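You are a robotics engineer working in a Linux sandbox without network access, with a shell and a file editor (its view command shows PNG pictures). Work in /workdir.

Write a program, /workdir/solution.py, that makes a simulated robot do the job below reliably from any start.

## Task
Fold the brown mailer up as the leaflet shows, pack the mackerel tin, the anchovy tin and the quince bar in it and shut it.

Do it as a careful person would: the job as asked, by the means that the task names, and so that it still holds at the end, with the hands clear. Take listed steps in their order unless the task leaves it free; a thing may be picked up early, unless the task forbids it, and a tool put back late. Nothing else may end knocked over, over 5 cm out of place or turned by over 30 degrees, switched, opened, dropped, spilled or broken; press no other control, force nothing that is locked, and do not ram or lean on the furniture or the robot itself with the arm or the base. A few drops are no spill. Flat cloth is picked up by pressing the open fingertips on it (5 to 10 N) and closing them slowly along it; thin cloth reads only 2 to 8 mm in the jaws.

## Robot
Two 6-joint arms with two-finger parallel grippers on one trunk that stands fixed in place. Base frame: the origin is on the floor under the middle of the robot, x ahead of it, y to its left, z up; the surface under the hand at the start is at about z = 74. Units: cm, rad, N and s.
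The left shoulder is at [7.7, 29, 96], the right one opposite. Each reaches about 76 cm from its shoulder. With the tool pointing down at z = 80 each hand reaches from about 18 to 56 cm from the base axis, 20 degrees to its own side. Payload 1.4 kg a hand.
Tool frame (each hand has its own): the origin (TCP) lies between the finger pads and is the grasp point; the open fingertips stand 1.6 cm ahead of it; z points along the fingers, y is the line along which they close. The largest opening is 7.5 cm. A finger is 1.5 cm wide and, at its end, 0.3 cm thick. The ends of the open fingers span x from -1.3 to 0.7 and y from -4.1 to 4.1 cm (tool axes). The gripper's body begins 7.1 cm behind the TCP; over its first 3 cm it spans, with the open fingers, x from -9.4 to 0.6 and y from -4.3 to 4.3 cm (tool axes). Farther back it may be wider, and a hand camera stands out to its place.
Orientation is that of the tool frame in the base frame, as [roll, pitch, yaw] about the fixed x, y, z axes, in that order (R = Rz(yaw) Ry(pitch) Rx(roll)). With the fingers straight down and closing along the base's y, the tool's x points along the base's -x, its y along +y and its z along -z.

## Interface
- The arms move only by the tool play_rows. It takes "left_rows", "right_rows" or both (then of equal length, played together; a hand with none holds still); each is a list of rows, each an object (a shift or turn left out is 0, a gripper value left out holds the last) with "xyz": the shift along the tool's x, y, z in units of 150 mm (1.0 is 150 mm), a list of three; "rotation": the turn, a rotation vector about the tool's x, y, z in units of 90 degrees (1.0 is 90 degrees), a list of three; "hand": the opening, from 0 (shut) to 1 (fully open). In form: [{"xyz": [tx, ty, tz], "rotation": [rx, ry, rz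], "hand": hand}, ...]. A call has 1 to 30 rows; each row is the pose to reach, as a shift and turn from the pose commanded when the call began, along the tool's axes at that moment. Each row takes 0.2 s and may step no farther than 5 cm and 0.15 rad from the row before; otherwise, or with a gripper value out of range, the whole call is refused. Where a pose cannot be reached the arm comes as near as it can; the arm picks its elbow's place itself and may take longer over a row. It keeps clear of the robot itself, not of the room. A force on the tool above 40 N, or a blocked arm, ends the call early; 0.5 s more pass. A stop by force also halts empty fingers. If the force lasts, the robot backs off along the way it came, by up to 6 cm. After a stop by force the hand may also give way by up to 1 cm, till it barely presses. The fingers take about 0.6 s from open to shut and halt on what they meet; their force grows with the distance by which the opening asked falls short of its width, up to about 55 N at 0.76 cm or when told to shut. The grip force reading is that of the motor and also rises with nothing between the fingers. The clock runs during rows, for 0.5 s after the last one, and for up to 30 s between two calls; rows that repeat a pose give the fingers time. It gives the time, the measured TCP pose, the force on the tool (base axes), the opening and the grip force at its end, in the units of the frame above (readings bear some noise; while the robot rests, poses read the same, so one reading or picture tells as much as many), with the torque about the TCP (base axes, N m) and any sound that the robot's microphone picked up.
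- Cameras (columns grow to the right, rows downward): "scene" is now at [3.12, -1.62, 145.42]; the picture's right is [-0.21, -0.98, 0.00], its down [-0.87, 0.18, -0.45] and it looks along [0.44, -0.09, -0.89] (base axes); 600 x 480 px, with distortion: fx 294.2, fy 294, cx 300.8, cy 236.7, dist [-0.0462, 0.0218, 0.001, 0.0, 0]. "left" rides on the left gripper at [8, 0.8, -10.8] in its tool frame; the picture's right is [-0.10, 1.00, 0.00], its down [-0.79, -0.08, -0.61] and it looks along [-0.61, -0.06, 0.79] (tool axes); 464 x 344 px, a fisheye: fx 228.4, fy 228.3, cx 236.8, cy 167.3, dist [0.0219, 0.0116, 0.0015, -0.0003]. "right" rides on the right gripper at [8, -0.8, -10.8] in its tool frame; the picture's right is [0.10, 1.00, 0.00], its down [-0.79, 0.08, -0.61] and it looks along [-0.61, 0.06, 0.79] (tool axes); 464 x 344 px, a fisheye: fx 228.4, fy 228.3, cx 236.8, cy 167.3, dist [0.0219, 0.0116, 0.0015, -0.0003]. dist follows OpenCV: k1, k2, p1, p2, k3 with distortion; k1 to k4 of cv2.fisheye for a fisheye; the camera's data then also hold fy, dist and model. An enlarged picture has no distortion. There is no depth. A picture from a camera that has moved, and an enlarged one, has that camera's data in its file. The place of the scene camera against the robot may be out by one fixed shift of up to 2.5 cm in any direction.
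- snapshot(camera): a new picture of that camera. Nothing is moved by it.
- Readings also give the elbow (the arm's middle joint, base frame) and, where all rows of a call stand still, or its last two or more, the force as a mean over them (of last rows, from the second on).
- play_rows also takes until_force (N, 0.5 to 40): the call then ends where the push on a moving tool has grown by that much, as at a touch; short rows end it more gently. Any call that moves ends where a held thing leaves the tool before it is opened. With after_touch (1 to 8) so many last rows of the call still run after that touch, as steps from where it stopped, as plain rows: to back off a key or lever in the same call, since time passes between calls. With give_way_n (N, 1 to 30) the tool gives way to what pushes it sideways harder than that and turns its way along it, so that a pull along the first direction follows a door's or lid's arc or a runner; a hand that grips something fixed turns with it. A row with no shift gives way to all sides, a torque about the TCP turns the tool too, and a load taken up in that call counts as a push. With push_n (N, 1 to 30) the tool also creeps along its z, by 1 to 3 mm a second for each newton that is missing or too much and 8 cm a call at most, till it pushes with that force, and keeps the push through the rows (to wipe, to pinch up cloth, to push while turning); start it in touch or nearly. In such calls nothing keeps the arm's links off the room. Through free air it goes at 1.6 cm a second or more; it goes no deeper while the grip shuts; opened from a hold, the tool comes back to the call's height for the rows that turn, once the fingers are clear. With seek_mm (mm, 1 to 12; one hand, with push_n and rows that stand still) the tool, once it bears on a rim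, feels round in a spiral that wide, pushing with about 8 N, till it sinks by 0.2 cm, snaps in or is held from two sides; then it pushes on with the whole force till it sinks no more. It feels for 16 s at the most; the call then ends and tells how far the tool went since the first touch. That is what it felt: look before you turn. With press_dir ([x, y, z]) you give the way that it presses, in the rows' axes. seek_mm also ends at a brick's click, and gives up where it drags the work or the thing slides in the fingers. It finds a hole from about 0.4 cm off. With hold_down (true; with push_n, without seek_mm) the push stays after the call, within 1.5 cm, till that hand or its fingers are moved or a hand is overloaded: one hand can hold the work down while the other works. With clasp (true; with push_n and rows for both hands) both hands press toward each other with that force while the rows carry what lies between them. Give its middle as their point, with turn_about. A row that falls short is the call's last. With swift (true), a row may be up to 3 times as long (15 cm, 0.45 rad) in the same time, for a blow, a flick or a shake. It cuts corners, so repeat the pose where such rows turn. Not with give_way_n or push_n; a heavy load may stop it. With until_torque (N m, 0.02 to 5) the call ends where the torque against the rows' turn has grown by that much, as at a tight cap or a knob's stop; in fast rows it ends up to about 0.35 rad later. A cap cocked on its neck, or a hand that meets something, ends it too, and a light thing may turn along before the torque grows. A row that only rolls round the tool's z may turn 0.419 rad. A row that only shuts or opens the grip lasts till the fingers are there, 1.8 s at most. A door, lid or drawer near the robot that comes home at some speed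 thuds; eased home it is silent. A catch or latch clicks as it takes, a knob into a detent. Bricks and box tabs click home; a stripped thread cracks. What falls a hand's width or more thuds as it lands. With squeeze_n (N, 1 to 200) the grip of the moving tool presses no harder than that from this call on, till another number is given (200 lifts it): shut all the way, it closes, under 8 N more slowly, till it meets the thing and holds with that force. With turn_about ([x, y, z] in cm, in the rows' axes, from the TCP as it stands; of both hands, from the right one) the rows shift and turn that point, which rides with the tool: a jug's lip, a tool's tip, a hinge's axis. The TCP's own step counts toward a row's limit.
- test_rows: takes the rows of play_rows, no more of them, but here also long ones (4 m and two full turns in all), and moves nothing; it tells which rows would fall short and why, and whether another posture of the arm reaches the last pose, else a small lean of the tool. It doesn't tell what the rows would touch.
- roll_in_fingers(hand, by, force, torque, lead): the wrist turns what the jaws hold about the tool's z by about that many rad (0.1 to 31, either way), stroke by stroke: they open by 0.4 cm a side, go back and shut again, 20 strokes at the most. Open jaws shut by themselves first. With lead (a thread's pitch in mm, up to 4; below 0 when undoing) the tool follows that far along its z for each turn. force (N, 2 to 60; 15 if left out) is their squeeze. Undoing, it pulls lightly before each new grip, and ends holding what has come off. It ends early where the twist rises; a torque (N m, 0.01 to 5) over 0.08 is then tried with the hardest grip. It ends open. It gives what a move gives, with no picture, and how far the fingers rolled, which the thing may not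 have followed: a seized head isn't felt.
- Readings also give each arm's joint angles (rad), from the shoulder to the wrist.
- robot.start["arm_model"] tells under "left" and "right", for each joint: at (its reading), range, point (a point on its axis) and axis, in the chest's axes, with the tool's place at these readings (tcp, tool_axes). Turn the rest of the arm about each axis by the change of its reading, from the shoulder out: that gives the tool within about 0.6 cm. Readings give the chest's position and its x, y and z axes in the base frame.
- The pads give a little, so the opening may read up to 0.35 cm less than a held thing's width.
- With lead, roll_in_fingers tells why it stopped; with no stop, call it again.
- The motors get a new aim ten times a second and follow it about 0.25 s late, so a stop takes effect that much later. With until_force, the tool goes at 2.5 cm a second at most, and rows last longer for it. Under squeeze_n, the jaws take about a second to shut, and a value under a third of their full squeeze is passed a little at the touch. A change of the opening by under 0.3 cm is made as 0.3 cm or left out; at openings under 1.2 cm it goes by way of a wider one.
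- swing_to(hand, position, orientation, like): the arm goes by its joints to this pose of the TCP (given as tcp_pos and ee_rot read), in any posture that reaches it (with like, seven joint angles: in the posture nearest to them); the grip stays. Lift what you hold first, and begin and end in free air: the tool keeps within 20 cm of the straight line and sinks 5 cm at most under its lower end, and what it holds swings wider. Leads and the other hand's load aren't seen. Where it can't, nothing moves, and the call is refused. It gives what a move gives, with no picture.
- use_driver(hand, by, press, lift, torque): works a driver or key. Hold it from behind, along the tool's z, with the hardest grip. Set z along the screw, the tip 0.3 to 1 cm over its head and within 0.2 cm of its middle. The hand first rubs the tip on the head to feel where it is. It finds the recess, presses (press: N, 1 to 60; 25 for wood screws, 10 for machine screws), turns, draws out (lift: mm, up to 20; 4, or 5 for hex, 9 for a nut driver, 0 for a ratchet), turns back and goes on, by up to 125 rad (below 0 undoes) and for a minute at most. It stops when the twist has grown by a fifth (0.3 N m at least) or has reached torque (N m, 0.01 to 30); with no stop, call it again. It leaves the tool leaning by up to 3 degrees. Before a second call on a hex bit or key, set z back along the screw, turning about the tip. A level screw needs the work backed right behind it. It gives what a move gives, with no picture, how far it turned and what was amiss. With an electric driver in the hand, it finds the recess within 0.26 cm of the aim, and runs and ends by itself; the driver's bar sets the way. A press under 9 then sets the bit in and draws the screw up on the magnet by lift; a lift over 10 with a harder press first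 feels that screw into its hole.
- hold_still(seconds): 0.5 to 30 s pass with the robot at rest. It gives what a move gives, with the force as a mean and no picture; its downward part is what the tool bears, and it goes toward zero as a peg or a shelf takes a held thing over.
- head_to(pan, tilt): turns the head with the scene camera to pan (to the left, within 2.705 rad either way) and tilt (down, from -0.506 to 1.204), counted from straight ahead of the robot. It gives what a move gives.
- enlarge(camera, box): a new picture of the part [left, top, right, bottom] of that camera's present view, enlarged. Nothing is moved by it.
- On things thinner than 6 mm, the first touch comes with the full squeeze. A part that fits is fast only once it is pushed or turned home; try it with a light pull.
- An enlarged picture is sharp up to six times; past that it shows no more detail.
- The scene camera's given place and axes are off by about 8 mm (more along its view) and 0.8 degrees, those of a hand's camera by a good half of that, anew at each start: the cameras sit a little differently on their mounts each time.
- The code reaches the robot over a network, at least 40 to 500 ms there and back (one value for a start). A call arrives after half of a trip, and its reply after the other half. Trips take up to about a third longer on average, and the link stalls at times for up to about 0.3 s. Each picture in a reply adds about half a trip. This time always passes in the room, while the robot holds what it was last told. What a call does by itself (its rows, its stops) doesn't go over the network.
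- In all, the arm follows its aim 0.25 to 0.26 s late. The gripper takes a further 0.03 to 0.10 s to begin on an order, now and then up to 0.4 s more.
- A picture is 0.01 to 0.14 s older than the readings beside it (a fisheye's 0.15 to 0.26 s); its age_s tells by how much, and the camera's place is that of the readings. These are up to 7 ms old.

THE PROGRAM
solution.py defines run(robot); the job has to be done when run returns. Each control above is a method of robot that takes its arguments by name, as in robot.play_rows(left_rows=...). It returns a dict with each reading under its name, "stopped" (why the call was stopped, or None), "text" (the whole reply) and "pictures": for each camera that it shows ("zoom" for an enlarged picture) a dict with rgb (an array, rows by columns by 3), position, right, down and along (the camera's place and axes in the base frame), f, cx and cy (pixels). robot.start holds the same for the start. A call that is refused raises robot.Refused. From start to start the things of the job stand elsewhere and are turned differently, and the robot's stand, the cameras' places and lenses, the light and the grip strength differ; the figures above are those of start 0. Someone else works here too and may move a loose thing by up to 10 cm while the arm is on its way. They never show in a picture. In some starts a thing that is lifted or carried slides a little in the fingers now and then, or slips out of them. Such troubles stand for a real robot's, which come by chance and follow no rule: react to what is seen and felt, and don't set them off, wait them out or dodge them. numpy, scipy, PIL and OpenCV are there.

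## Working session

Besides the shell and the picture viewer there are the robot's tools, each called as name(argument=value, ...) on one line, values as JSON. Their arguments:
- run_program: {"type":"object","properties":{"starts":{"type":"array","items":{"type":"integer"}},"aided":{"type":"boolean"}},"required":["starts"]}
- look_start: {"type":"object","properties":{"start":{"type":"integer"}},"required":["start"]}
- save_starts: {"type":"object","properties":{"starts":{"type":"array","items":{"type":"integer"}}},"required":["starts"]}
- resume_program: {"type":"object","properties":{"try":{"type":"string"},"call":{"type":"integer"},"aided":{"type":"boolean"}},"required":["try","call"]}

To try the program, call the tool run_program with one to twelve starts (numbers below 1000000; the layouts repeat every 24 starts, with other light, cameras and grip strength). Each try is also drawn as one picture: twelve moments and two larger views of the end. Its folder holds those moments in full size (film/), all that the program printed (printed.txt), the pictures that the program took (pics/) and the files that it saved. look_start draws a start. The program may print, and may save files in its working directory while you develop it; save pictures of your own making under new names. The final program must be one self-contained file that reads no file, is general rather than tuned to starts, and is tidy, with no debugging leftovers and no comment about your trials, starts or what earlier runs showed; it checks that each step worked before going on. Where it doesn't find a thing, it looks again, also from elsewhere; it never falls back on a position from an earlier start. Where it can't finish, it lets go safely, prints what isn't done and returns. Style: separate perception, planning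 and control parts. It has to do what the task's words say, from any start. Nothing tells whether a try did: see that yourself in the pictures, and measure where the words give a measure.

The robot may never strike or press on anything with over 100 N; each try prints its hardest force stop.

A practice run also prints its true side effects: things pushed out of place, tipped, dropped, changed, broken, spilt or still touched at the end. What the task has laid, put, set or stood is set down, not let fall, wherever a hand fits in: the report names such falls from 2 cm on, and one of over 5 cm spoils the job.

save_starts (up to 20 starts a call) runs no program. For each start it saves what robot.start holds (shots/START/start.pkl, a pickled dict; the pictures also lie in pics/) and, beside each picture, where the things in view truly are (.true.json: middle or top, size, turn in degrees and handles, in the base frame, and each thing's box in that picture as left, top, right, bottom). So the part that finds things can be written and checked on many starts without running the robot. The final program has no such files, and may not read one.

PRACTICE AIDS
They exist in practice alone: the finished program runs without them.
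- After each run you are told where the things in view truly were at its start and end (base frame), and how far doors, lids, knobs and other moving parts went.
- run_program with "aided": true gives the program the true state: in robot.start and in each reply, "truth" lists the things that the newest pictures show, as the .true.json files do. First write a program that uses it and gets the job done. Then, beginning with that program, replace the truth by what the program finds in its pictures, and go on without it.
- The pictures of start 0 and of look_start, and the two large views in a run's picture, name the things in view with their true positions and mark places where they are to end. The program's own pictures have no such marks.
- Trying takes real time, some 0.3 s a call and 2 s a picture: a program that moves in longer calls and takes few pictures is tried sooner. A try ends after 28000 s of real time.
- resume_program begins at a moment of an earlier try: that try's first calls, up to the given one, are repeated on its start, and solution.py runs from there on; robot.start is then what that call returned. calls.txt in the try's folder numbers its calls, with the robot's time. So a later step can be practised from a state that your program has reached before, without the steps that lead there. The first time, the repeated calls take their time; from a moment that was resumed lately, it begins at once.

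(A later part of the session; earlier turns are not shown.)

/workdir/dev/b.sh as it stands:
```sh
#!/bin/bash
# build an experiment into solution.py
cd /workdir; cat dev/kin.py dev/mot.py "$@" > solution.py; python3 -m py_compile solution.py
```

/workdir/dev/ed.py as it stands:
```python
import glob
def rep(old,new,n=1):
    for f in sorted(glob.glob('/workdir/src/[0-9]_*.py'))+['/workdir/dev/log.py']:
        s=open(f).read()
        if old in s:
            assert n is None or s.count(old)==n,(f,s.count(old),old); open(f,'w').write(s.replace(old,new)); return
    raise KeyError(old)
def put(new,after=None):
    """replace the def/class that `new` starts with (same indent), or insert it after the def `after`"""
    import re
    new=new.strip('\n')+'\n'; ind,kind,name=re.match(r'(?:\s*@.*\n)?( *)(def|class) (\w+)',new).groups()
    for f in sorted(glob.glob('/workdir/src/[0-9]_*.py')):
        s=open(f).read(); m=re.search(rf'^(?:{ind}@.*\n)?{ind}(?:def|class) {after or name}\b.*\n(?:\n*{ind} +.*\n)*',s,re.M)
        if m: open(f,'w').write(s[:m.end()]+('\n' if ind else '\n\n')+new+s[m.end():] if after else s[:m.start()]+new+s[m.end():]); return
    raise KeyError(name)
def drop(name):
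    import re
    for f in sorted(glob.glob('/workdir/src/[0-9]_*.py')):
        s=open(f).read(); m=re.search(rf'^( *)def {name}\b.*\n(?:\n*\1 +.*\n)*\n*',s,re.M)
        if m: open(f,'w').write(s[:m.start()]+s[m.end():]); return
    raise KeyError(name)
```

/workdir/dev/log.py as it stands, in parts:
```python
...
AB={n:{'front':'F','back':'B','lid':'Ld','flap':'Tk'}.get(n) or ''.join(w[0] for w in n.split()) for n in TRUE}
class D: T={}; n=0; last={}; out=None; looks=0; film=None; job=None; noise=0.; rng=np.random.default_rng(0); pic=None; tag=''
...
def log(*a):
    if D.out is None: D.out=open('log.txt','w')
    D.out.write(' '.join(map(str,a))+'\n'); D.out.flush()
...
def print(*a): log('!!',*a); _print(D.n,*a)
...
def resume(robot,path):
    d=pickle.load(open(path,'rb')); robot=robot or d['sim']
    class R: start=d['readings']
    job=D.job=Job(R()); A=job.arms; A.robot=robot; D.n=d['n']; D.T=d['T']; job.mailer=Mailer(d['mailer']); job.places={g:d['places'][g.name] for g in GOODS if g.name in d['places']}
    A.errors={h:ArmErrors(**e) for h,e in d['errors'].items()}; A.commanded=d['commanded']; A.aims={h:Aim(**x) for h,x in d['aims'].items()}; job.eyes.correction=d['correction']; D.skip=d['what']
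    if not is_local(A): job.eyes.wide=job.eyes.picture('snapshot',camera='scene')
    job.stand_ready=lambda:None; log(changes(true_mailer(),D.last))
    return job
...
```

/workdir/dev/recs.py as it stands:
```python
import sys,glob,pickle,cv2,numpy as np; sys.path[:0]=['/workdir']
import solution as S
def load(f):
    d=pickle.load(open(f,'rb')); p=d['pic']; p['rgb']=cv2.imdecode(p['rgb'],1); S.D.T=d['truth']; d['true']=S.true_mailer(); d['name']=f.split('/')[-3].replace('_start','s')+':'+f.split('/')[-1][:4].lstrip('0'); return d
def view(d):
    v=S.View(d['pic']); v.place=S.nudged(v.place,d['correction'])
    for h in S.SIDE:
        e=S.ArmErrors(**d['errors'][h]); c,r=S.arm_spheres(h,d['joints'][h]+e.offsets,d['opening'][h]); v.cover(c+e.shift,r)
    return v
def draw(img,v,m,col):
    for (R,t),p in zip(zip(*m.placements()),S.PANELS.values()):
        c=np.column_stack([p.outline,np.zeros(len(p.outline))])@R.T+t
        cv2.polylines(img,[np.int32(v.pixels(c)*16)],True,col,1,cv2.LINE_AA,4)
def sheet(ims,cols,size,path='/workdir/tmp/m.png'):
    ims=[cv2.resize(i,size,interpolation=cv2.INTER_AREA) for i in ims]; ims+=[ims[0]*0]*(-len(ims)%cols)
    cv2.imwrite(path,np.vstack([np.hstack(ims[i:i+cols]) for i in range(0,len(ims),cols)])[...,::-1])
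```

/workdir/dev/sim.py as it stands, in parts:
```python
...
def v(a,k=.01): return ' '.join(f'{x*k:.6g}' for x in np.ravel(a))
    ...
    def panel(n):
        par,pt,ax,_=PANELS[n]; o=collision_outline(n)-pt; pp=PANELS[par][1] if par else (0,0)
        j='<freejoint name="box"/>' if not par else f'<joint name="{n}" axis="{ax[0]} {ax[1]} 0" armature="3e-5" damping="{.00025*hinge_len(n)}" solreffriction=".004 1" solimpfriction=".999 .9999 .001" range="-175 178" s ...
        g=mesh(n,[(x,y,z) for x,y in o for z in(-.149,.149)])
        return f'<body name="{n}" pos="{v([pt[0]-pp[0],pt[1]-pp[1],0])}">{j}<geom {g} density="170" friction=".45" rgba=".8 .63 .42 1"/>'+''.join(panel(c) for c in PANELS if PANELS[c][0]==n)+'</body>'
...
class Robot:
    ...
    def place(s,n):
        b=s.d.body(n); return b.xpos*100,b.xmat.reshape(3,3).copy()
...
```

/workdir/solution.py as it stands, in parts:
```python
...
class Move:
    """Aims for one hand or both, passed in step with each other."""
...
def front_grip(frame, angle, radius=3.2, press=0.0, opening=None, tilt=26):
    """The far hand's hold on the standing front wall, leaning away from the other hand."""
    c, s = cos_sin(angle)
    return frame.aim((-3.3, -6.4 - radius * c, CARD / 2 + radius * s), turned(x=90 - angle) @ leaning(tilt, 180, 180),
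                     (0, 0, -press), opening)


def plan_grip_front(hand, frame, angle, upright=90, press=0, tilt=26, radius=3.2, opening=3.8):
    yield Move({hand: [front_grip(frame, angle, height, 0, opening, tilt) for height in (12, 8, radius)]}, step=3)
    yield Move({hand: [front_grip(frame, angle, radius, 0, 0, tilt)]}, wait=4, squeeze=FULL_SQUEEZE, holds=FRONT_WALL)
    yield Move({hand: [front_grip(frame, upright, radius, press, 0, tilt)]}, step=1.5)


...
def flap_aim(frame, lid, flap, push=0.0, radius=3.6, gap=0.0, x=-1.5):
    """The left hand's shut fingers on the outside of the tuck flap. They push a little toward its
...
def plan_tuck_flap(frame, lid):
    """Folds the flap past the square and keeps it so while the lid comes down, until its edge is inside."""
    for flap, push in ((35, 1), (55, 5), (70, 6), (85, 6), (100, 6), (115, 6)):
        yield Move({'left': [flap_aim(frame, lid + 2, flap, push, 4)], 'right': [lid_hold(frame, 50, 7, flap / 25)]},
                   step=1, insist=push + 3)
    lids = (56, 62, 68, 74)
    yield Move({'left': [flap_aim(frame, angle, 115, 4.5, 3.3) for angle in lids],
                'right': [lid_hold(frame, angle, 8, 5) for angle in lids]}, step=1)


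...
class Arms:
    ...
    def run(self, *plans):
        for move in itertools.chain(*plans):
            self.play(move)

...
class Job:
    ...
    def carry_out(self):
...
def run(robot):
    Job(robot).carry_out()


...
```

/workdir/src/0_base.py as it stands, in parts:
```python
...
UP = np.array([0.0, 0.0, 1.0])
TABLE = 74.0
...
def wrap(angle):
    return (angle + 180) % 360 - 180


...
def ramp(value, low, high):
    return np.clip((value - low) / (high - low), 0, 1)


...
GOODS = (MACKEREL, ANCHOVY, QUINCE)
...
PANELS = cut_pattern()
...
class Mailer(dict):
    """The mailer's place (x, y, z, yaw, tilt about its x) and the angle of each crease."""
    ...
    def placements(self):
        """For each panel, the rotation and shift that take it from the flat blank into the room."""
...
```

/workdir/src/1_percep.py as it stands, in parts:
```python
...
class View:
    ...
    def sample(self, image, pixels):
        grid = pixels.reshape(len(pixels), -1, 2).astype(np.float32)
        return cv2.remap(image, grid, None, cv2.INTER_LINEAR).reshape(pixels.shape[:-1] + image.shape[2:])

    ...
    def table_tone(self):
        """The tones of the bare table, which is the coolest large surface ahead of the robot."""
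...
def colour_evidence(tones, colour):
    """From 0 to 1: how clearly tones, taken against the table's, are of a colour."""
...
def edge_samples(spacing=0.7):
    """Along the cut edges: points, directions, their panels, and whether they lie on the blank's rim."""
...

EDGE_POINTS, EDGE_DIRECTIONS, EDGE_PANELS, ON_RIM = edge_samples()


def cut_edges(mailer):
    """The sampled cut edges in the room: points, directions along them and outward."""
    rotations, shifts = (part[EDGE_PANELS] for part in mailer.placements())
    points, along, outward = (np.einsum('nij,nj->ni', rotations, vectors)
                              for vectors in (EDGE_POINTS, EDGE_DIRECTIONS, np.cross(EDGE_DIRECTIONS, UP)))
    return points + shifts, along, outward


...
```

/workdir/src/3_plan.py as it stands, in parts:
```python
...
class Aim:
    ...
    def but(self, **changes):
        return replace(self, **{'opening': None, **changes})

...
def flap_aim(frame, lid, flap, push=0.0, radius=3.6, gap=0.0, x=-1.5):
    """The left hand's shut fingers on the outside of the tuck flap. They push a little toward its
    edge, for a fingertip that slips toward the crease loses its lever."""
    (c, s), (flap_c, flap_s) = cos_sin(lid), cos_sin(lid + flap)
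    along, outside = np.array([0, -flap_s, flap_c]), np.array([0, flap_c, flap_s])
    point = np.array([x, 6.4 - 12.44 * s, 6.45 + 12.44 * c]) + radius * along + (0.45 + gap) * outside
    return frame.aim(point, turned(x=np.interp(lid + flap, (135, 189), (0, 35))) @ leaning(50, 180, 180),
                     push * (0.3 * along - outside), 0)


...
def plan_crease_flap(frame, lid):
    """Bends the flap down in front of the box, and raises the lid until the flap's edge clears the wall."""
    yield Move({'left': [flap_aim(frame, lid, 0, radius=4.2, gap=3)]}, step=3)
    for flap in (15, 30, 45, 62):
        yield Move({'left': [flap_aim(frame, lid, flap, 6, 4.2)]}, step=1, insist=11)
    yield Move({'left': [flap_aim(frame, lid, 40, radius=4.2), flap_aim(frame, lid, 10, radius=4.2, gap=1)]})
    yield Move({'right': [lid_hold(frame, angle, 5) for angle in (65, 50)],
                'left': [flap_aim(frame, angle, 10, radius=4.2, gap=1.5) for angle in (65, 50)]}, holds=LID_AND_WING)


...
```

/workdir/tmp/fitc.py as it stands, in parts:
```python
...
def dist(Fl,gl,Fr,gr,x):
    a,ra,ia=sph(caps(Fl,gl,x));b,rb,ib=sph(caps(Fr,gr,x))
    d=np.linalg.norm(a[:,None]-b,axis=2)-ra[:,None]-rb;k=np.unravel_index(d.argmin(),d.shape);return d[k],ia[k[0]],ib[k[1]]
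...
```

```bash
cd /workdir && cat > tmp/e.py <<'E'
from ed import *
rep("(100, 6), (115, 6)):","(100, 6), (120, 6)):")
rep("flap_aim(frame, angle, 115, 4.5, 3.3)","flap_aim(frame, angle, 118, 5.5, 3.3)")
rep('''    yield Move({hand: [front_grip(frame, angle, height, 0, opening, tilt) for height in (12, 8, radius)]}, step=3)
''','''    yield Move({hand: [front_grip(frame, angle, height, 0, width, tilt)
                       for height, width in ((12, 3.8), (8, 3.8), (5.2, 3.8), (radius, opening))]}, step=3)
''')
E
./py tmp/e.py; cat src/b.sh
cat > dev/res <<'E'
#!/bin/bash
# dev/res RUN CALL [until words] : build solution.py that resumes from that checkpoint
cd /workdir; printf "def run(robot):\n    D.until='$3'\n    try: resume(robot,'/workdir/runs/$1/rec/ck$2.pkl').carry_out()\n    except Done: pass\n" > tmp/res.py; src/b.sh dev/log.py tmp/res.py $4
E
chmod +x dev/res; dev/res 086_start50 322; tail -5 solution.py; sed -n 321,323p runs/086_start50/calls.txt | cut -c1-80
```

```text
#!/bin/bash
cd /workdir; cat src/[0-9]_*.py "$@" > solution.py; python3 -m py_compile solution.py
    Eyes.find_good=lambda s,g:true_place(g); Eyes.find_blank=Eyes.calibrate=lambda s:true_mailer(); Eyes.turn_head=lambda s,pan=0:None
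def run(robot):
    D.until=''
    try: resume(robot,'/workdir/runs/086_start50/rec/ck322.pkl').carry_out()
    except Done: pass
321 701.4 s play_rows
322 701.8 s enlarge
323 706.7 s play_rows
```

resume_program(try="086_start50", call=322, aided=true)

```text
start 50: the program ran to its end; ended at 798 s after 42 calls; force stops 0; side effects: none; picture: runs/087_start50/film.png
truly, at the start (base frame, cm): brown mailer middle [46.0, 16.4, 74.1], turned -152.0 degrees; mackerel tin middle [61.7, 40.3, 75.0], turned 116.0 degrees; brown mailer inside top [46.2, 16.0, 74.3], turned -152.0 degrees; anchovy tin middle [46.6, 51.0, 74.9], turned -124.0 degrees; quince bar middle [43.6, -31.6, 74.9], turned -51.0 degrees; brown mailer right inner wall middle [28.1, 6.6, 74.1], turned to -0.0 degrees (shut 90.0, open 0.0); brown mailer right wall top middle [31.1, 8.3, 74.1], turned to -0.0 degrees (shut 90.0, open 0.0); brown mailer right outer wall middle [34.1, 9.9, 74.1], turned to -0.0 degrees (shut 90.0, open 0.0); brown mailer right back ear middle [39.2, 2.0, 74.1], turned to 0.0 degrees (shut 90.0, open 0.0); brown mailer right front ear middle [30.2, 18.5, 74.1], turned to -0.0 degrees (shut 90.0, open 0.0); brown mailer right lid wing middle [44.9, -5.9, 74.1], turned to 0.0 degrees (shut 90.0, open 0.0); brown mailer front wall middle [41.5, 24.7, 74.1], turned to 0.0 degrees (shut 90.0, open 0.0); brown mailer left front ear middle [52.8, 30.8, 74.1], turned to -0.0 degrees (shut 90.0, open 0.0); brown mailer back wall middle [50.6, 7.9, 74.1], turned to -0.0 degrees (shut 90.0, open 0.0); brown mailer lid middle [55.0, -0.3, 74.1], turned to -0.0 degrees (shut 90.0, open 0.0); brown mailer left outer wall middle [57.9, 22.8, 74.1], turned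 to 0.0 degrees (shut 90.0, open 0.0)
truly, at the end (base frame, cm): brown mailer middle [42.1, 0.3, 74.1], turned -84.0 degrees; mackerel tin middle [41.7, 3.8, 75.3], turned -173.0 degrees; brown mailer inside top [42.5, 0.3, 74.3], turned -84.0 degrees; anchovy tin middle [42.7, -3.2, 75.2], turned -174.0 degrees; quince bar middle [42.0, 3.0, 77.2], turned 6.0 degrees; brown mailer left wall top middle [41.1, 10.2, 80.5], turned to 81.5 degrees (shut 90.0, open 0.0); brown mailer left front ear middle [37.5, 9.8, 77.2], turned to 89.6 degrees (shut 90.0, open 0.0); brown mailer right front ear middle [39.6, -10.1, 77.2], turned to 89.6 degrees (shut 90.0, open 0.0); brown mailer right wall top middle [43.2, -9.7, 80.5], turned to 80.8 degrees (shut 90.0, open 0.0); brown mailer left outer wall middle [41.0, 10.5, 77.3], turned to 89.6 degrees (shut 90.0, open 0.0); brown mailer left inner wall middle [41.1, 9.8, 77.4], turned to 97.7 degrees (shut 90.0, open 0.0); brown mailer left lid wing middle [41.2, 9.2, 77.9], turned to 95.5 degrees (shut 90.0, open 0.0); brown mailer right outer wall middle [43.2, -10.0, 77.3], turned to 89.6 degrees (shut 90.0, open 0.0); brown mailer right inner wall middle [43.1, -9.3, 77.5], turned to 98.5 degrees (shut 90.0, open 0.0); brown mailer right lid wing middle [43.0, -8.4, 77.9], turned to 103.3 degrees (shut 90.0, open 0.0); brown mailer right back ear middle [46.6, -9.3, 77.1], turned to 89.6 degrees (shut 90.0, open 0.0)
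truly, parts that move: brown mailer right inner wall turns from 90 (shut) to 0 (open) degrees: -0 at the start, -0 to 110.5 on the way, 98.5 at the end; brown mailer right wall top turns from 90 (shut) to 0 (open) degrees: -0 at the start, -0.1 to 99.4 on the way, 80.8 at the end; brown mailer right outer wall turns from 90 (shut) to 0 (open) degrees: -0 at the start, -1.5 to 90.4 on the way, 89.6 at the end; brown mailer right back ear turns from 90 (shut) to 0 (open) degrees: 0 at the start, -32.8 to 171.4 on the way, 89.6 at the end; brown mailer right front ear turns from 90 (shut) to 0 (open) degrees: -0 at the start, -30.2 to 172 on the way, 89.6 at the end; brown mailer right lid wing turns from 90 (shut) to 0 (open) degrees: 0 at the start, 0 to 172 on the way, 103.3 at the end; brown mailer front wall turns from 90 (shut) to 0 (open) degrees: 0 at the start, 0 to 149.9 on the way, 89.2 at the end; brown mailer left front ear turns from 90 (shut) to 0 (open) degrees: -0 at the start, -30.2 to 171.9 on the way, 89.6 at the end
364 The mailer is folded, packed and shut.
```

```bash
cd /workdir; dev/lg 087_start50 336 999 170 | sed 's/ [maq]:[^ ]*//g' | sed 's/|r 6.[0-9],[56].*//'; cat > tmp/v.py <<'E'
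from recs import *
ims=[]
for f in sorted(glob.glob('runs/087_start50/rec/*_mailer.pkl'))[-2:]:
    d=load(f); ims.append(d['pic']['rgb'].copy())
sheet(ims,2,(500,400)); print({k:v.get('now') for k,v in d['truth'].items() if 'lid' in k or 'flap' in k})
E
./py tmp/v.py
```

```text
336 lower_lid2 |l -20.0,-6.0,16.9 d-0.0,-0.2,-0.6
337 lower_lid3 Ld=78 |r 6.8,0.7,7.0 d0.5,0.1,-0.8 w0.58
340 crease_flap1 Tk=22 |l -2.4,-11.6,8.5 d-0.9,-1.6,-0.9
341 crease_flap2 |l -3.1,-12.1,6.6 d-1.6,-2.2,-1.7
342 crease_flap3 Tk=32 |l -3.1,-11.8,5.5 d-1.6,-2.3,-1.8
343 crease_flap4 box 42.2,0.1,-82 Tk=43 |l -3.1,-11.1,4.5 d-1.6,-1.8,-1.8
344 crease_flap5 Tk=17 |l -1.7,-11.1,10.1 d-0.2,-0.7,-0.7
345 crease_flap6 Ld=52 
348 tuck_flap0 Tk=31 |l -1.1,-7.4,15.1 d0.2,0.2,0.7 
349 tuck_flap1 Ld=55 Tk=43 |l -1.3,-7.6,13.5 
350 tuck_flap2 Tk=62 |l -1.4,-7.4,12.0 
351 tuck_flap3 Tk=78 |l -1.4,-6.8,11.2 
352 tuck_flap4 Tk=101 |l -1.6,-5.6,10.0 d-0.3,0.3,-0.4 
353 tuck_flap5 box 42.3,0.2,-84 Tk=122 |l -1.7,-4.1,9.9 d-0.5,0.6,-0.1 
354 tuck_flap6 Ld=73 |l -2.0,-4.8,6.4 d-0.8,0.8,-0.2 
355 press_lid_home0 Tk=100 |l -2.7,-3.7,12.4 
358 press_lid_home3 Ld=91 |r 15.1,6.5,5.8 d0.2,-0.4,-0.7 w1.48 |l -3.6,4.1,6.5 d-0.7,-0.4,-0.7
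359 press_lid_home4 rw=103 |r 5.5,-3.4,12.5
360 press_lid_home5 |r 6.6,-3.9,6.1 d1.3,-0.4,-0.4 |l -3.3,4.0,6.7
361 press_lid_home6 Tk=89 |l -6.4,4.0,11.6 d0.0,-0.4,-1.0
362 press_lid_home7 |r 9.0,-3.8,11.8 d0.2,-0.5,-0.8
!! The mailer is folded, packed and shut.
{'right lid wing': 103.3, 'lid': 90.9, 'tuck flap': 88.7, 'left lid wing': 95.5}
```

View /workdir/tmp/m.png

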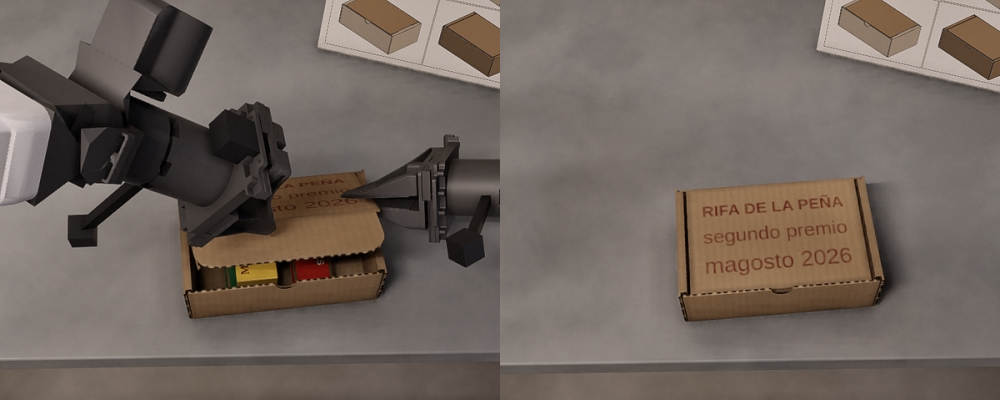

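```bash
cd /workdir && cat > tmp/e.py <<'E'
from ed import *
rep('''    for flap in (15, 30, 45, 62):
        yield Move({'left': [flap_aim(frame, lid, flap, 6, 4.2)]}, step=1, insist=11)
''','''    for flap, push in ((4, 1.5), (17, 6), (30, 6), (45, 6), (62, 6)):
        yield Move({'left': [flap_aim(frame, lid, flap, push, 3.9)]}, step=1, insist=1.8 * push)
''')
rep("flap_aim(frame, lid, 0, radius=4.2, gap=3)","flap_aim(frame, lid, 0, radius=3.9, gap=3)")
rep("push * (0.3 * along - outside), 0)","push * (0.25 * along - outside), 0)")
E
./py tmp/e.py; src/b.sh dev/log.py; cat > tmp/v.py <<'E'
from recs import *
ims=[]
fs=sorted(glob.glob('runs/086_start61/rec/*_mailer.pkl')); print(len(fs),len(glob.glob('runs/08[3567]*/rec/*_mailer.pkl')))
for f in fs:
    d=load(f)
    if 'blank' in d['tag'] or 'anchovy' in d['tag'] or 'quince' in d['tag'] or 'shut' in d['tag']: continue
    im=d['pic']['rgb'].copy(); cv2.putText(im,d['name'].split(':')[1],(5,30),0,1,(255,255,0),2); ims.append(im)
print(len(ims)); sheet(ims[:24],6,(300,240))
E
./py tmp/v.py
```

```text
38 335
24
```

View /workdir/tmp/m.png

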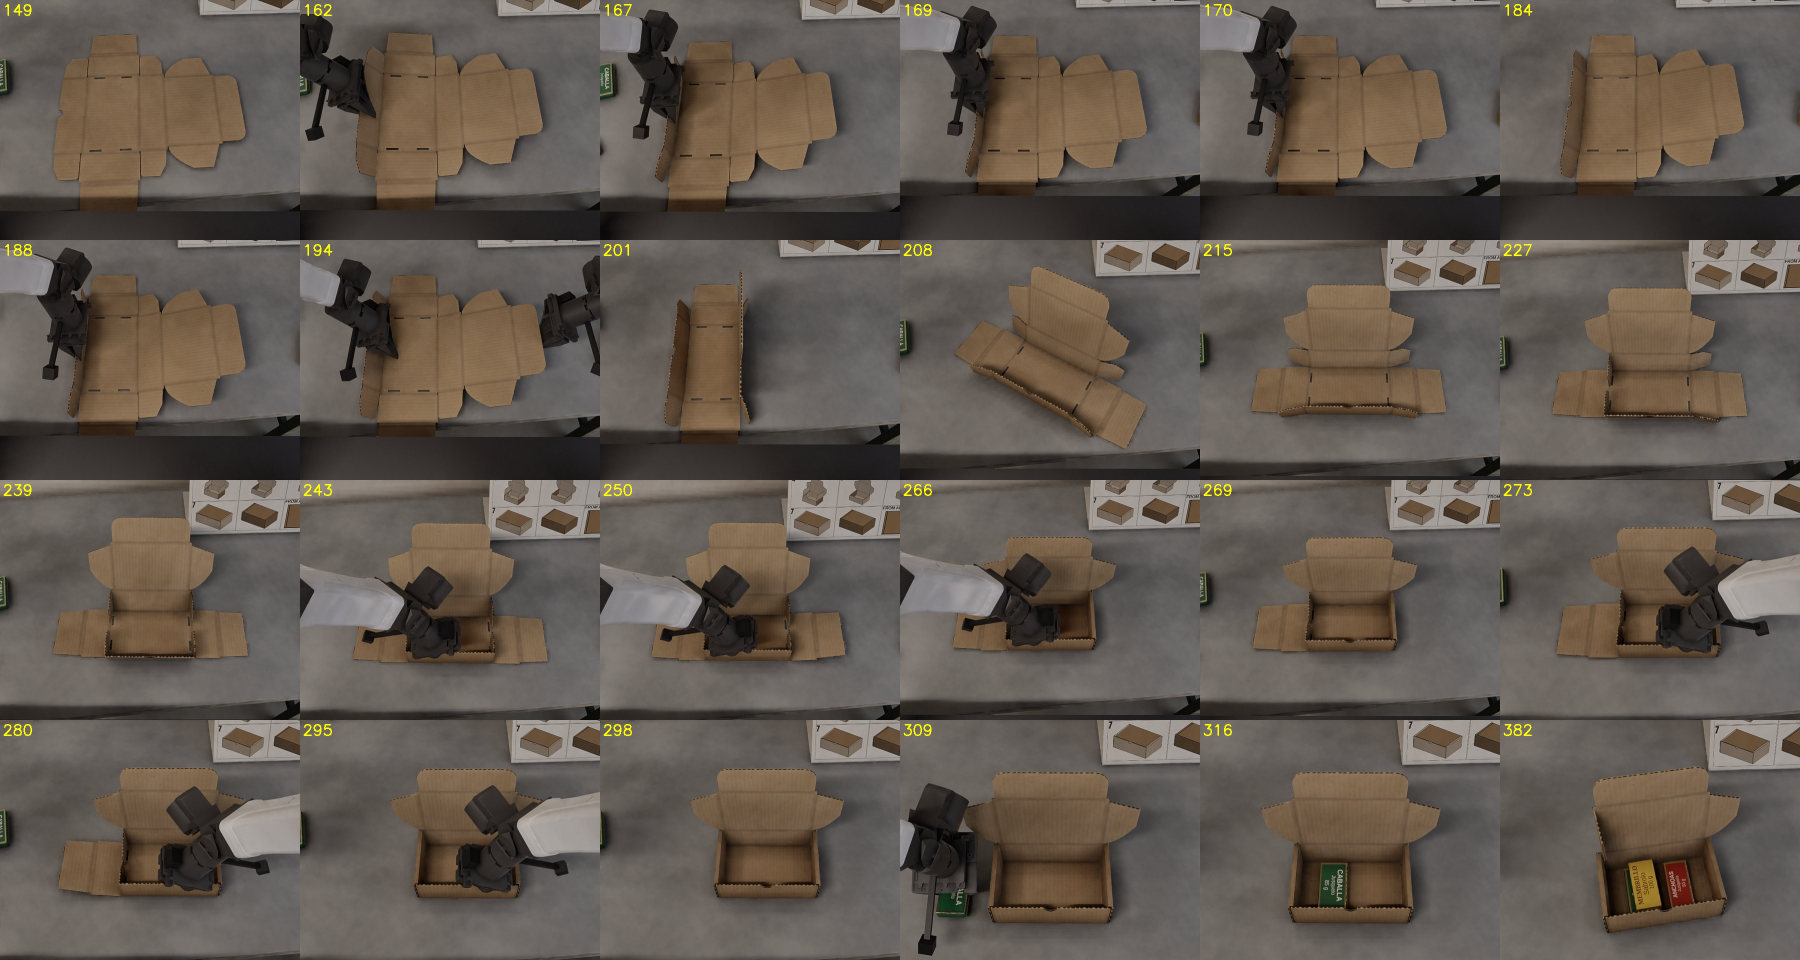

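```bash
cd /workdir && cat > tmp/v.py <<'E'
from recs import *
ims=[]
for f in ('086_start61/rec/0239','086_start50/rec/0322','086_start66/rec/02[23]?'):
    d=load(sorted(glob.glob(f'runs/{f}_mailer.pkl'))[-1]); v=view(d); t=v.tones-v.table_tone(); ppc=v.focal[0]/78
    k=int(.6*ppc)|1; b=np.float32(t[...,0]); ker=cv2.getStructuringElement(cv2.MORPH_ELLIPSE,(k+2,k+2))
    bh=cv2.morphologyEx(b,cv2.MORPH_BLACKHAT,ker); th=cv2.morphologyEx(b,cv2.MORPH_TOPHAT,ker)
    im=d['pic']['rgb'].copy(); im2=im.copy(); draw(im2,v,d['true'],(0,255,255)); im2[v.open==0]//=2
    goods=np.max([S.colour_evidence(t,g.colour) for g in S.GOODS],0)
    ims+=[im2,np.uint8(np.clip(np.dstack([t[...,1]*300+40]*2+[goods*255]),0,255)),np.uint8(np.clip(np.dstack([bh*400,bh*400,th*400]),0,255))]
    card=t[(t[...,1]>.25)&(v.open>0)]; print(d['name'],round(ppc,1),np.percentile(card,[10,50,90],axis=0).T.ravel())
sheet(ims,3,(560,448))
E
./py tmp/v.py
```

```text
086s61:239 8.1 [-0.33 -0.02  0.13  0.36  0.42  0.51  0.03  0.04  0.05]
086s50:322 10.9 [-0.93 -0.18 -0.01  0.37  0.45  0.85  0.02  0.04  0.05]
086s66:239 8.3 [-0.45  0.01  0.19  0.33  0.38  0.53  0.03  0.04  0.05]
```

View /workdir/tmp/m.png

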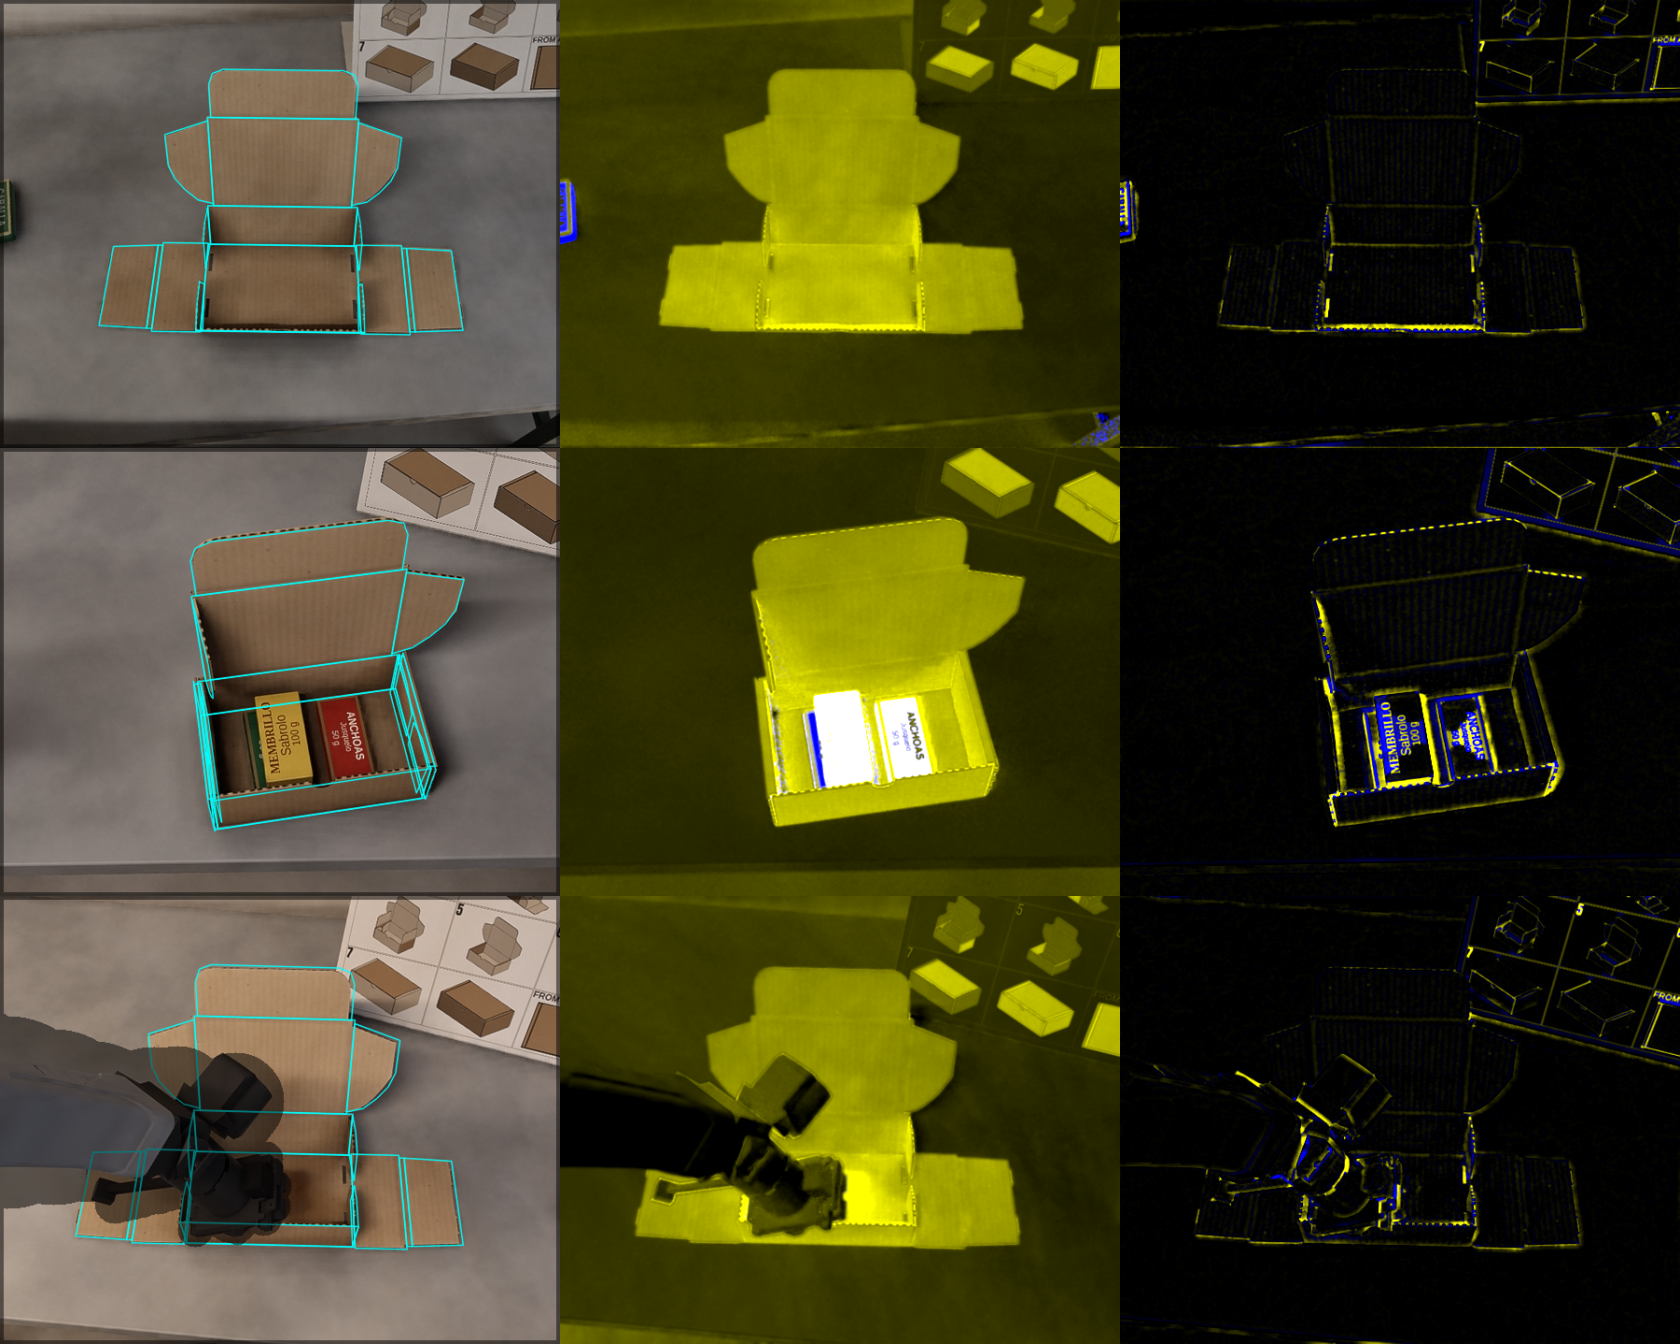

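```bash
cd /workdir && cat > src/2_fit.py <<'E'
# ---- The mailer while it is folded

CORNER_PANELS = np.concatenate([[index] * len(panel.outline) for index, panel in enumerate(PANELS.values())])
CORNERS = np.array([(*corner, 0.0) for panel in PANELS.values() for corner in panel.outline])
PANEL_LOW, PANEL_HIGH = (np.array([bound(panel.outline, axis=0) for panel in PANELS.values()]) for bound in (np.min, np.max))
# For each kind of crease: its least and greatest angle, and the degrees that move its far edge by a cm.
CREASE_KINDS = {'front': (-3, 120, 9), 'back': (-3, 110, 2.5), 'lid': (-30, 93, 3.5), 'flap': (-15, 130, 9),
                'ear': (-30, 150, 9), 'wing': (-15, 175, 9), 'outer': (0, 95, 5), 'top': (0, 100, 9), 'inner': (0, 120, 9)}
POSE_KINDS = {'x': (-999, 999, 1), 'y': (-999, 999, 1), 'yaw': (-999, 999, 3.5)}


def blurred(image, spread):
    return cv2.GaussianBlur(np.float32(image), (0, 0), spread)


class CardEvidence:
    """What a picture tells of the mailer: where card hides the table, and where cut edges show as dashes."""

    def __init__(self, view, middle):
        self.view, self.scale = view, view.focal[0] / math.dist(view.place[0], middle)
        tones = np.float32(view.tones - view.table_tone())
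        goods = np.max([colour_evidence(tones, good.colour) for good in GOODS], axis=0) * (tones[..., 0] > -1.2)
        self.goods = np.float32(blurred(goods, 0.4 * self.scale) > 0.4) * view.open
        known = (blurred(self.goods, 0.4 * self.scale) < 0.1) * view.open * self.over_table()
        bare = (tones[..., 1] < 0.24) * known
        table = blurred(tones[..., 1] * bare, 2 * self.scale) / (blurred(bare, 2 * self.scale) + 0.02)
        self.card = np.float32((2 * ramp(tones[..., 1] - table, 0.09, 0.23) - 1) * known)
        disc = cv2.getStructuringElement(cv2.MORPH_ELLIPSE, 2 * (int(0.8 * self.scale) | 1,))
        light, dark = (blurred(cv2.morphologyEx(tones[..., 0], kind, disc), 0.2 * self.scale)
                       for kind in (cv2.MORPH_TOPHAT, cv2.MORPH_BLACKHAT))
        dashes = (ramp(np.sqrt(light * dark), 0.025, 0.12) - 0.15) * known
        self.dashes = {False: np.float32(dashes), True: blurred(cv2.dilate(np.float32(dashes), disc), 0.4 * self.scale)}

    def over_table(self):
        """The part of the picture beyond the table's near edge."""
        rim = np.vstack([np.linspace((26, -45, TABLE), (26, 45, TABLE), 20), np.linspace((85, 45, TABLE), (85, -45, TABLE), 20)])
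        return cv2.fillPoly(np.zeros_like(self.view.open), [np.int32(self.view.pixels(rim))], 1)

    def silhouette(self, rotations, shifts):
        corners = np.einsum('nij,nj->ni', rotations[CORNER_PANELS], CORNERS) + shifts[CORNER_PANELS]
        pixels, mask = np.int32(16 * self.view.pixels(corners)), np.zeros_like(self.view.open)
        for index in range(len(PANELS)):
            cv2.fillConvexPoly(mask, pixels[CORNER_PANELS == index], 1, shift=4)
        return mask

    def plain_edges(self, rotations, shifts):
        """The points of cut edges that face the camera and that no panel hides, and how squarely they face it."""
        eyes = np.einsum('nji,nj->ni', rotations, self.view.place[0] - shifts)
        sights = eyes[EDGE_PANELS] - EDGE_POINTS
        facing = (sights * EDGE_OUTWARD).sum(1) / np.linalg.norm(sights, axis=1)
        chosen = facing > 0.3
        panels = EDGE_PANELS[chosen]
        points = np.einsum('nij,nj->ni', rotations[panels], EDGE_POINTS[chosen]) + shifts[panels]
        flat = (points - shifts[:, None]) @ rotations
        part = flat[..., 2:] / (flat[..., 2:] - eyes[:, None, 2:] + 1e-9)
        crossing = flat[..., :2] + part * (eyes[:, None, :2] - flat[..., :2])
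        hidden = ((crossing > PANEL_LOW[:, None]) & (crossing < PANEL_HIGH[:, None]) & (part > 0.001)).all(2).any(0)
        return points[~hidden], ramp(facing[chosen][~hidden], 0.3, 0.7)

    def score(self, mailer, rough=False):
        """In square cm: the card that a shape covers less the table, and a bonus for its edges that show."""
        placed = mailer.placements()
        points, weights = self.plain_edges(*placed)
        edges = self.view.sample(self.dashes[rough], self.view.pixels(points)) @ weights if len(points) else 0
        mask = self.silhouette(*placed)
        return cv2.mean(self.card, mask)[0] * cv2.countNonZero(mask) / self.scale ** 2 + 0.7 * edges

    def misfit(self, mailer):
        """The square cm of table in a shape's silhouette and of card that adjoins it, but for thin seams."""
        mask = self.silhouette(*mailer.placements())
        near = cv2.distanceTransform(1 - mask, cv2.DIST_L2, 3) < 2 * self.scale
        wrong = np.where(mask, self.card < -0.5, near & (self.card > 0.5))
        return cv2.morphologyEx(np.uint8(wrong), cv2.MORPH_OPEN, np.ones(2 * (round(0.6 * self.scale),))).sum() / self.scale ** 2


def climb(merit, mailer, kinds, steps):
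    """Pattern search for the greatest merit, with steps that move an edge by so many cm."""
    low, high, per_cm = np.array(list(kinds.values()), float).T

    def rated(values):
        values = np.clip(values, low, high)
        return merit(mailer.but(dict(zip(kinds, values)))), tuple(values)

    def explored(best, step):
        for change in np.diag(step * per_cm):
            ahead = rated(best[1] + change)
            best = ahead if ahead > best else max(best, rated(best[1] - change))
        return best

    best = rated([mailer[name] for name in kinds])
    for step in steps:
        found = explored(best, step)
        while found[0] > best[0] + 0.02:
            best, found = found, explored(rated(2 * np.array(found[1]) - best[1]), step)
            if found[0] <= best[0] + 0.02:
                found = explored(best, step)
    return mailer.but(dict(zip(kinds, best[1])))


def fit_mailer(evidence, expected, unsure):
    """The pose and the angles of the unsure creases that best explain a picture, near the expected ones if in doubt."""
    kinds = {**POSE_KINDS, **{crease: CREASE_KINDS[crease.split()[-1]] for crease in unsure}}

    def merit(mailer, rough=True):
        surprise = sum(math.log1p(((mailer[name] - expected[name]) / kind[2]) ** 2) for name, kind in kinds.items())
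        return evidence.score(mailer, rough) - 0.4 * surprise

    def swept(mailer):
        for crease in unsure:
            low, high, per_cm = kinds[crease]
            mailer = max([mailer] + [mailer.but({crease: angle}) for angle in np.arange(low, high, max(0.7 * per_cm, 4))], key=merit)
        return climb(merit, mailer, kinds, (1, 0.4))

    best = max(swept(expected), swept(climb(merit, expected, POSE_KINDS, (2, 0.7))), key=merit)
    return climb(lambda mailer: merit(mailer, False), swept(best), kinds, (0.25, 0.1))


E
cat > tmp/e.py <<'E'
from ed import *
rep("EDGE_POINTS, EDGE_DIRECTIONS, EDGE_PANELS, ON_RIM = edge_samples()\n","EDGE_POINTS, EDGE_DIRECTIONS, EDGE_PANELS, ON_RIM = edge_samples()\nEDGE_OUTWARD = np.cross(EDGE_DIRECTIONS, UP)\n")
rep("(EDGE_POINTS, EDGE_DIRECTIONS, np.cross(EDGE_DIRECTIONS, UP))","(EDGE_POINTS, EDGE_DIRECTIONS, EDGE_OUTWARD)")
E
./py tmp/e.py; cat > tmp/g1.py <<'E'
"""fit on all records (expected = as recorded); prints outliers"""
from recs import *
import time; from multiprocessing import Pool
cv2.setNumThreads(0)
def one(f):
    d=load(f); v=view(d); e=S.Mailer(d['expected']); t0=time.process_time(); ev=S.CardEvidence(v,(e['x'],e['y'],78)); m=S.fit_mailer(ev,e,d['unsure']); t=d['true']
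    return dict(f=f,name=d['name'],tag=d['tag'],m=dict(m),t=dict(t),e=dict(e),u=d['unsure'],time=time.process_time()-t0,mis=ev.misfit(m),gain=ev.score(m)-ev.score(t))
if __name__=='__main__':
    fs=sorted(glob.glob(f'runs/{sys.argv[1]}/rec/*_mailer.pkl')); R=Pool(2).map(one,fs,4); pickle.dump(R,open('tmp/fits.pkl','wb'))
E
cat > tmp/g2.py <<'E'
from recs import *
R=pickle.load(open('tmp/fits.pkl','rb')); E={}; out=[]
for i,r in enumerate(R):
    m,t=S.Mailer(r['m']),S.Mailer(r['t']); s=''
    for k in ('x','y','yaw',*r['u']):
        e=S.wrap(m[k]-t[k]); kk=k.split()[-1]
        if kk=='top': continue
        if kk=='inner': e+=m[k[:-5]+'top']-t[k[:-5]+'top']
        E.setdefault(kk,[]).append(e)
        if abs(e)>dict(x=.7,y=.7,yaw=2.2,front=7,back=4,outer=7,lid=5).get(kk,14): s+=f" {S.AB.get(k,k)} {m[k]:.1f}/{t[k]:.1f}" if len(k)<2 else f" {S.AB.get(k,k)} {m[k]:.0f}/{t[k]:.0f}"
    if s or r['mis']>12: out.append(f"{i} {r['name'][2:]} {r['tag'].replace('the ','')[:12]}:{s} mis{r['mis']:.0f} g{r['gain']:.0f}"+(f" t{t['tilt']:.0f}" if abs(t['tilt'])>1 else ''))
print(len(R),'time',np.percentile([r['time'] for r in R],[50,100]),len(out),'outliers'); print(*[f"{k} {np.median(e):.2f}±{np.percentile(np.abs(e),90):.2f}" for k,e in E.items()],sep='; '); print('\n'.join(out[:int(sys.argv[1])]))
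E
src/b.sh dev/log.py; export OMP_NUM_THREADS=1; time ./py tmp/g1.py "086*" && ./py tmp/g2.py 40
```

```text
145 time [0.24 0.53] 22 outliers
x 0.15±0.30; y 0.20±0.40; yaw 0.00±0.53; front 0.85±4.99; back 0.60±6.50; ear 1.53±2.64; outer -0.05±1.73; inner -0.20±71.88; wing -0.22±4.43; lid 0.12±7.86; flap -0.05±14.12
3 6s50:125 raise front : x 41.8/41.0 B 6/16 mis1 g4 t-9
4 6s50:130 raise front : F 76/87 B 22/13 mis14 g10 t-2
30 6s50:353 shut lid: Ld 53/63 mis0 g36
39 6s55:175 raise front : B 7/18 mis6 g18 t-9
40 6s55:180 raise front : B 22/15 mis10 g17 t-2
43 6s55:189 raise back w: B 24/20 mis0 g20
52 6s55:276 lock right w: ri 103/98 mis0 g32
68 6s55:429 shut lid: Ld 56/62 mis0 g30
76 6s61:162 raise front : B 8/18 mis7 g-7 t-9
77 6s61:167 raise front : B 24/15 mis16 g3 t-2
83 6s61:201 raise back w: F 60/68 mis0 g14
91 6s61:269 lock right w: ri 99/99 mis0 g17
106 6s61:413 shut lid: Ld 91/63 Tk 84/5 mis0 g17
115 6s66:176 raise front : B 6/16 mis7 g10 t-9
116 6s66:181 raise front : B 20/13 mis11 g1 t-2
117 6s66:183 raise front : B 8/13 mis0 g16 t-5
119 6s66:190 raise back w: B 24/17 mis1 g10
123 6s66:223 fold left ea: lfe 108/90 mis0 g13
132 6s66:297 lock left wa: li 98/98 mis0 g19
140 6s66:380 shut lid: Ld 83/76 mis0 g17
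141 6s66:386 shut lid: Tk 23/7 mis0 g11
142 6s66:398 shut lid: Ld 54/62 mis0 g27
real	0m21.188s
user	0m39.877s
sys	0m0.697s
```

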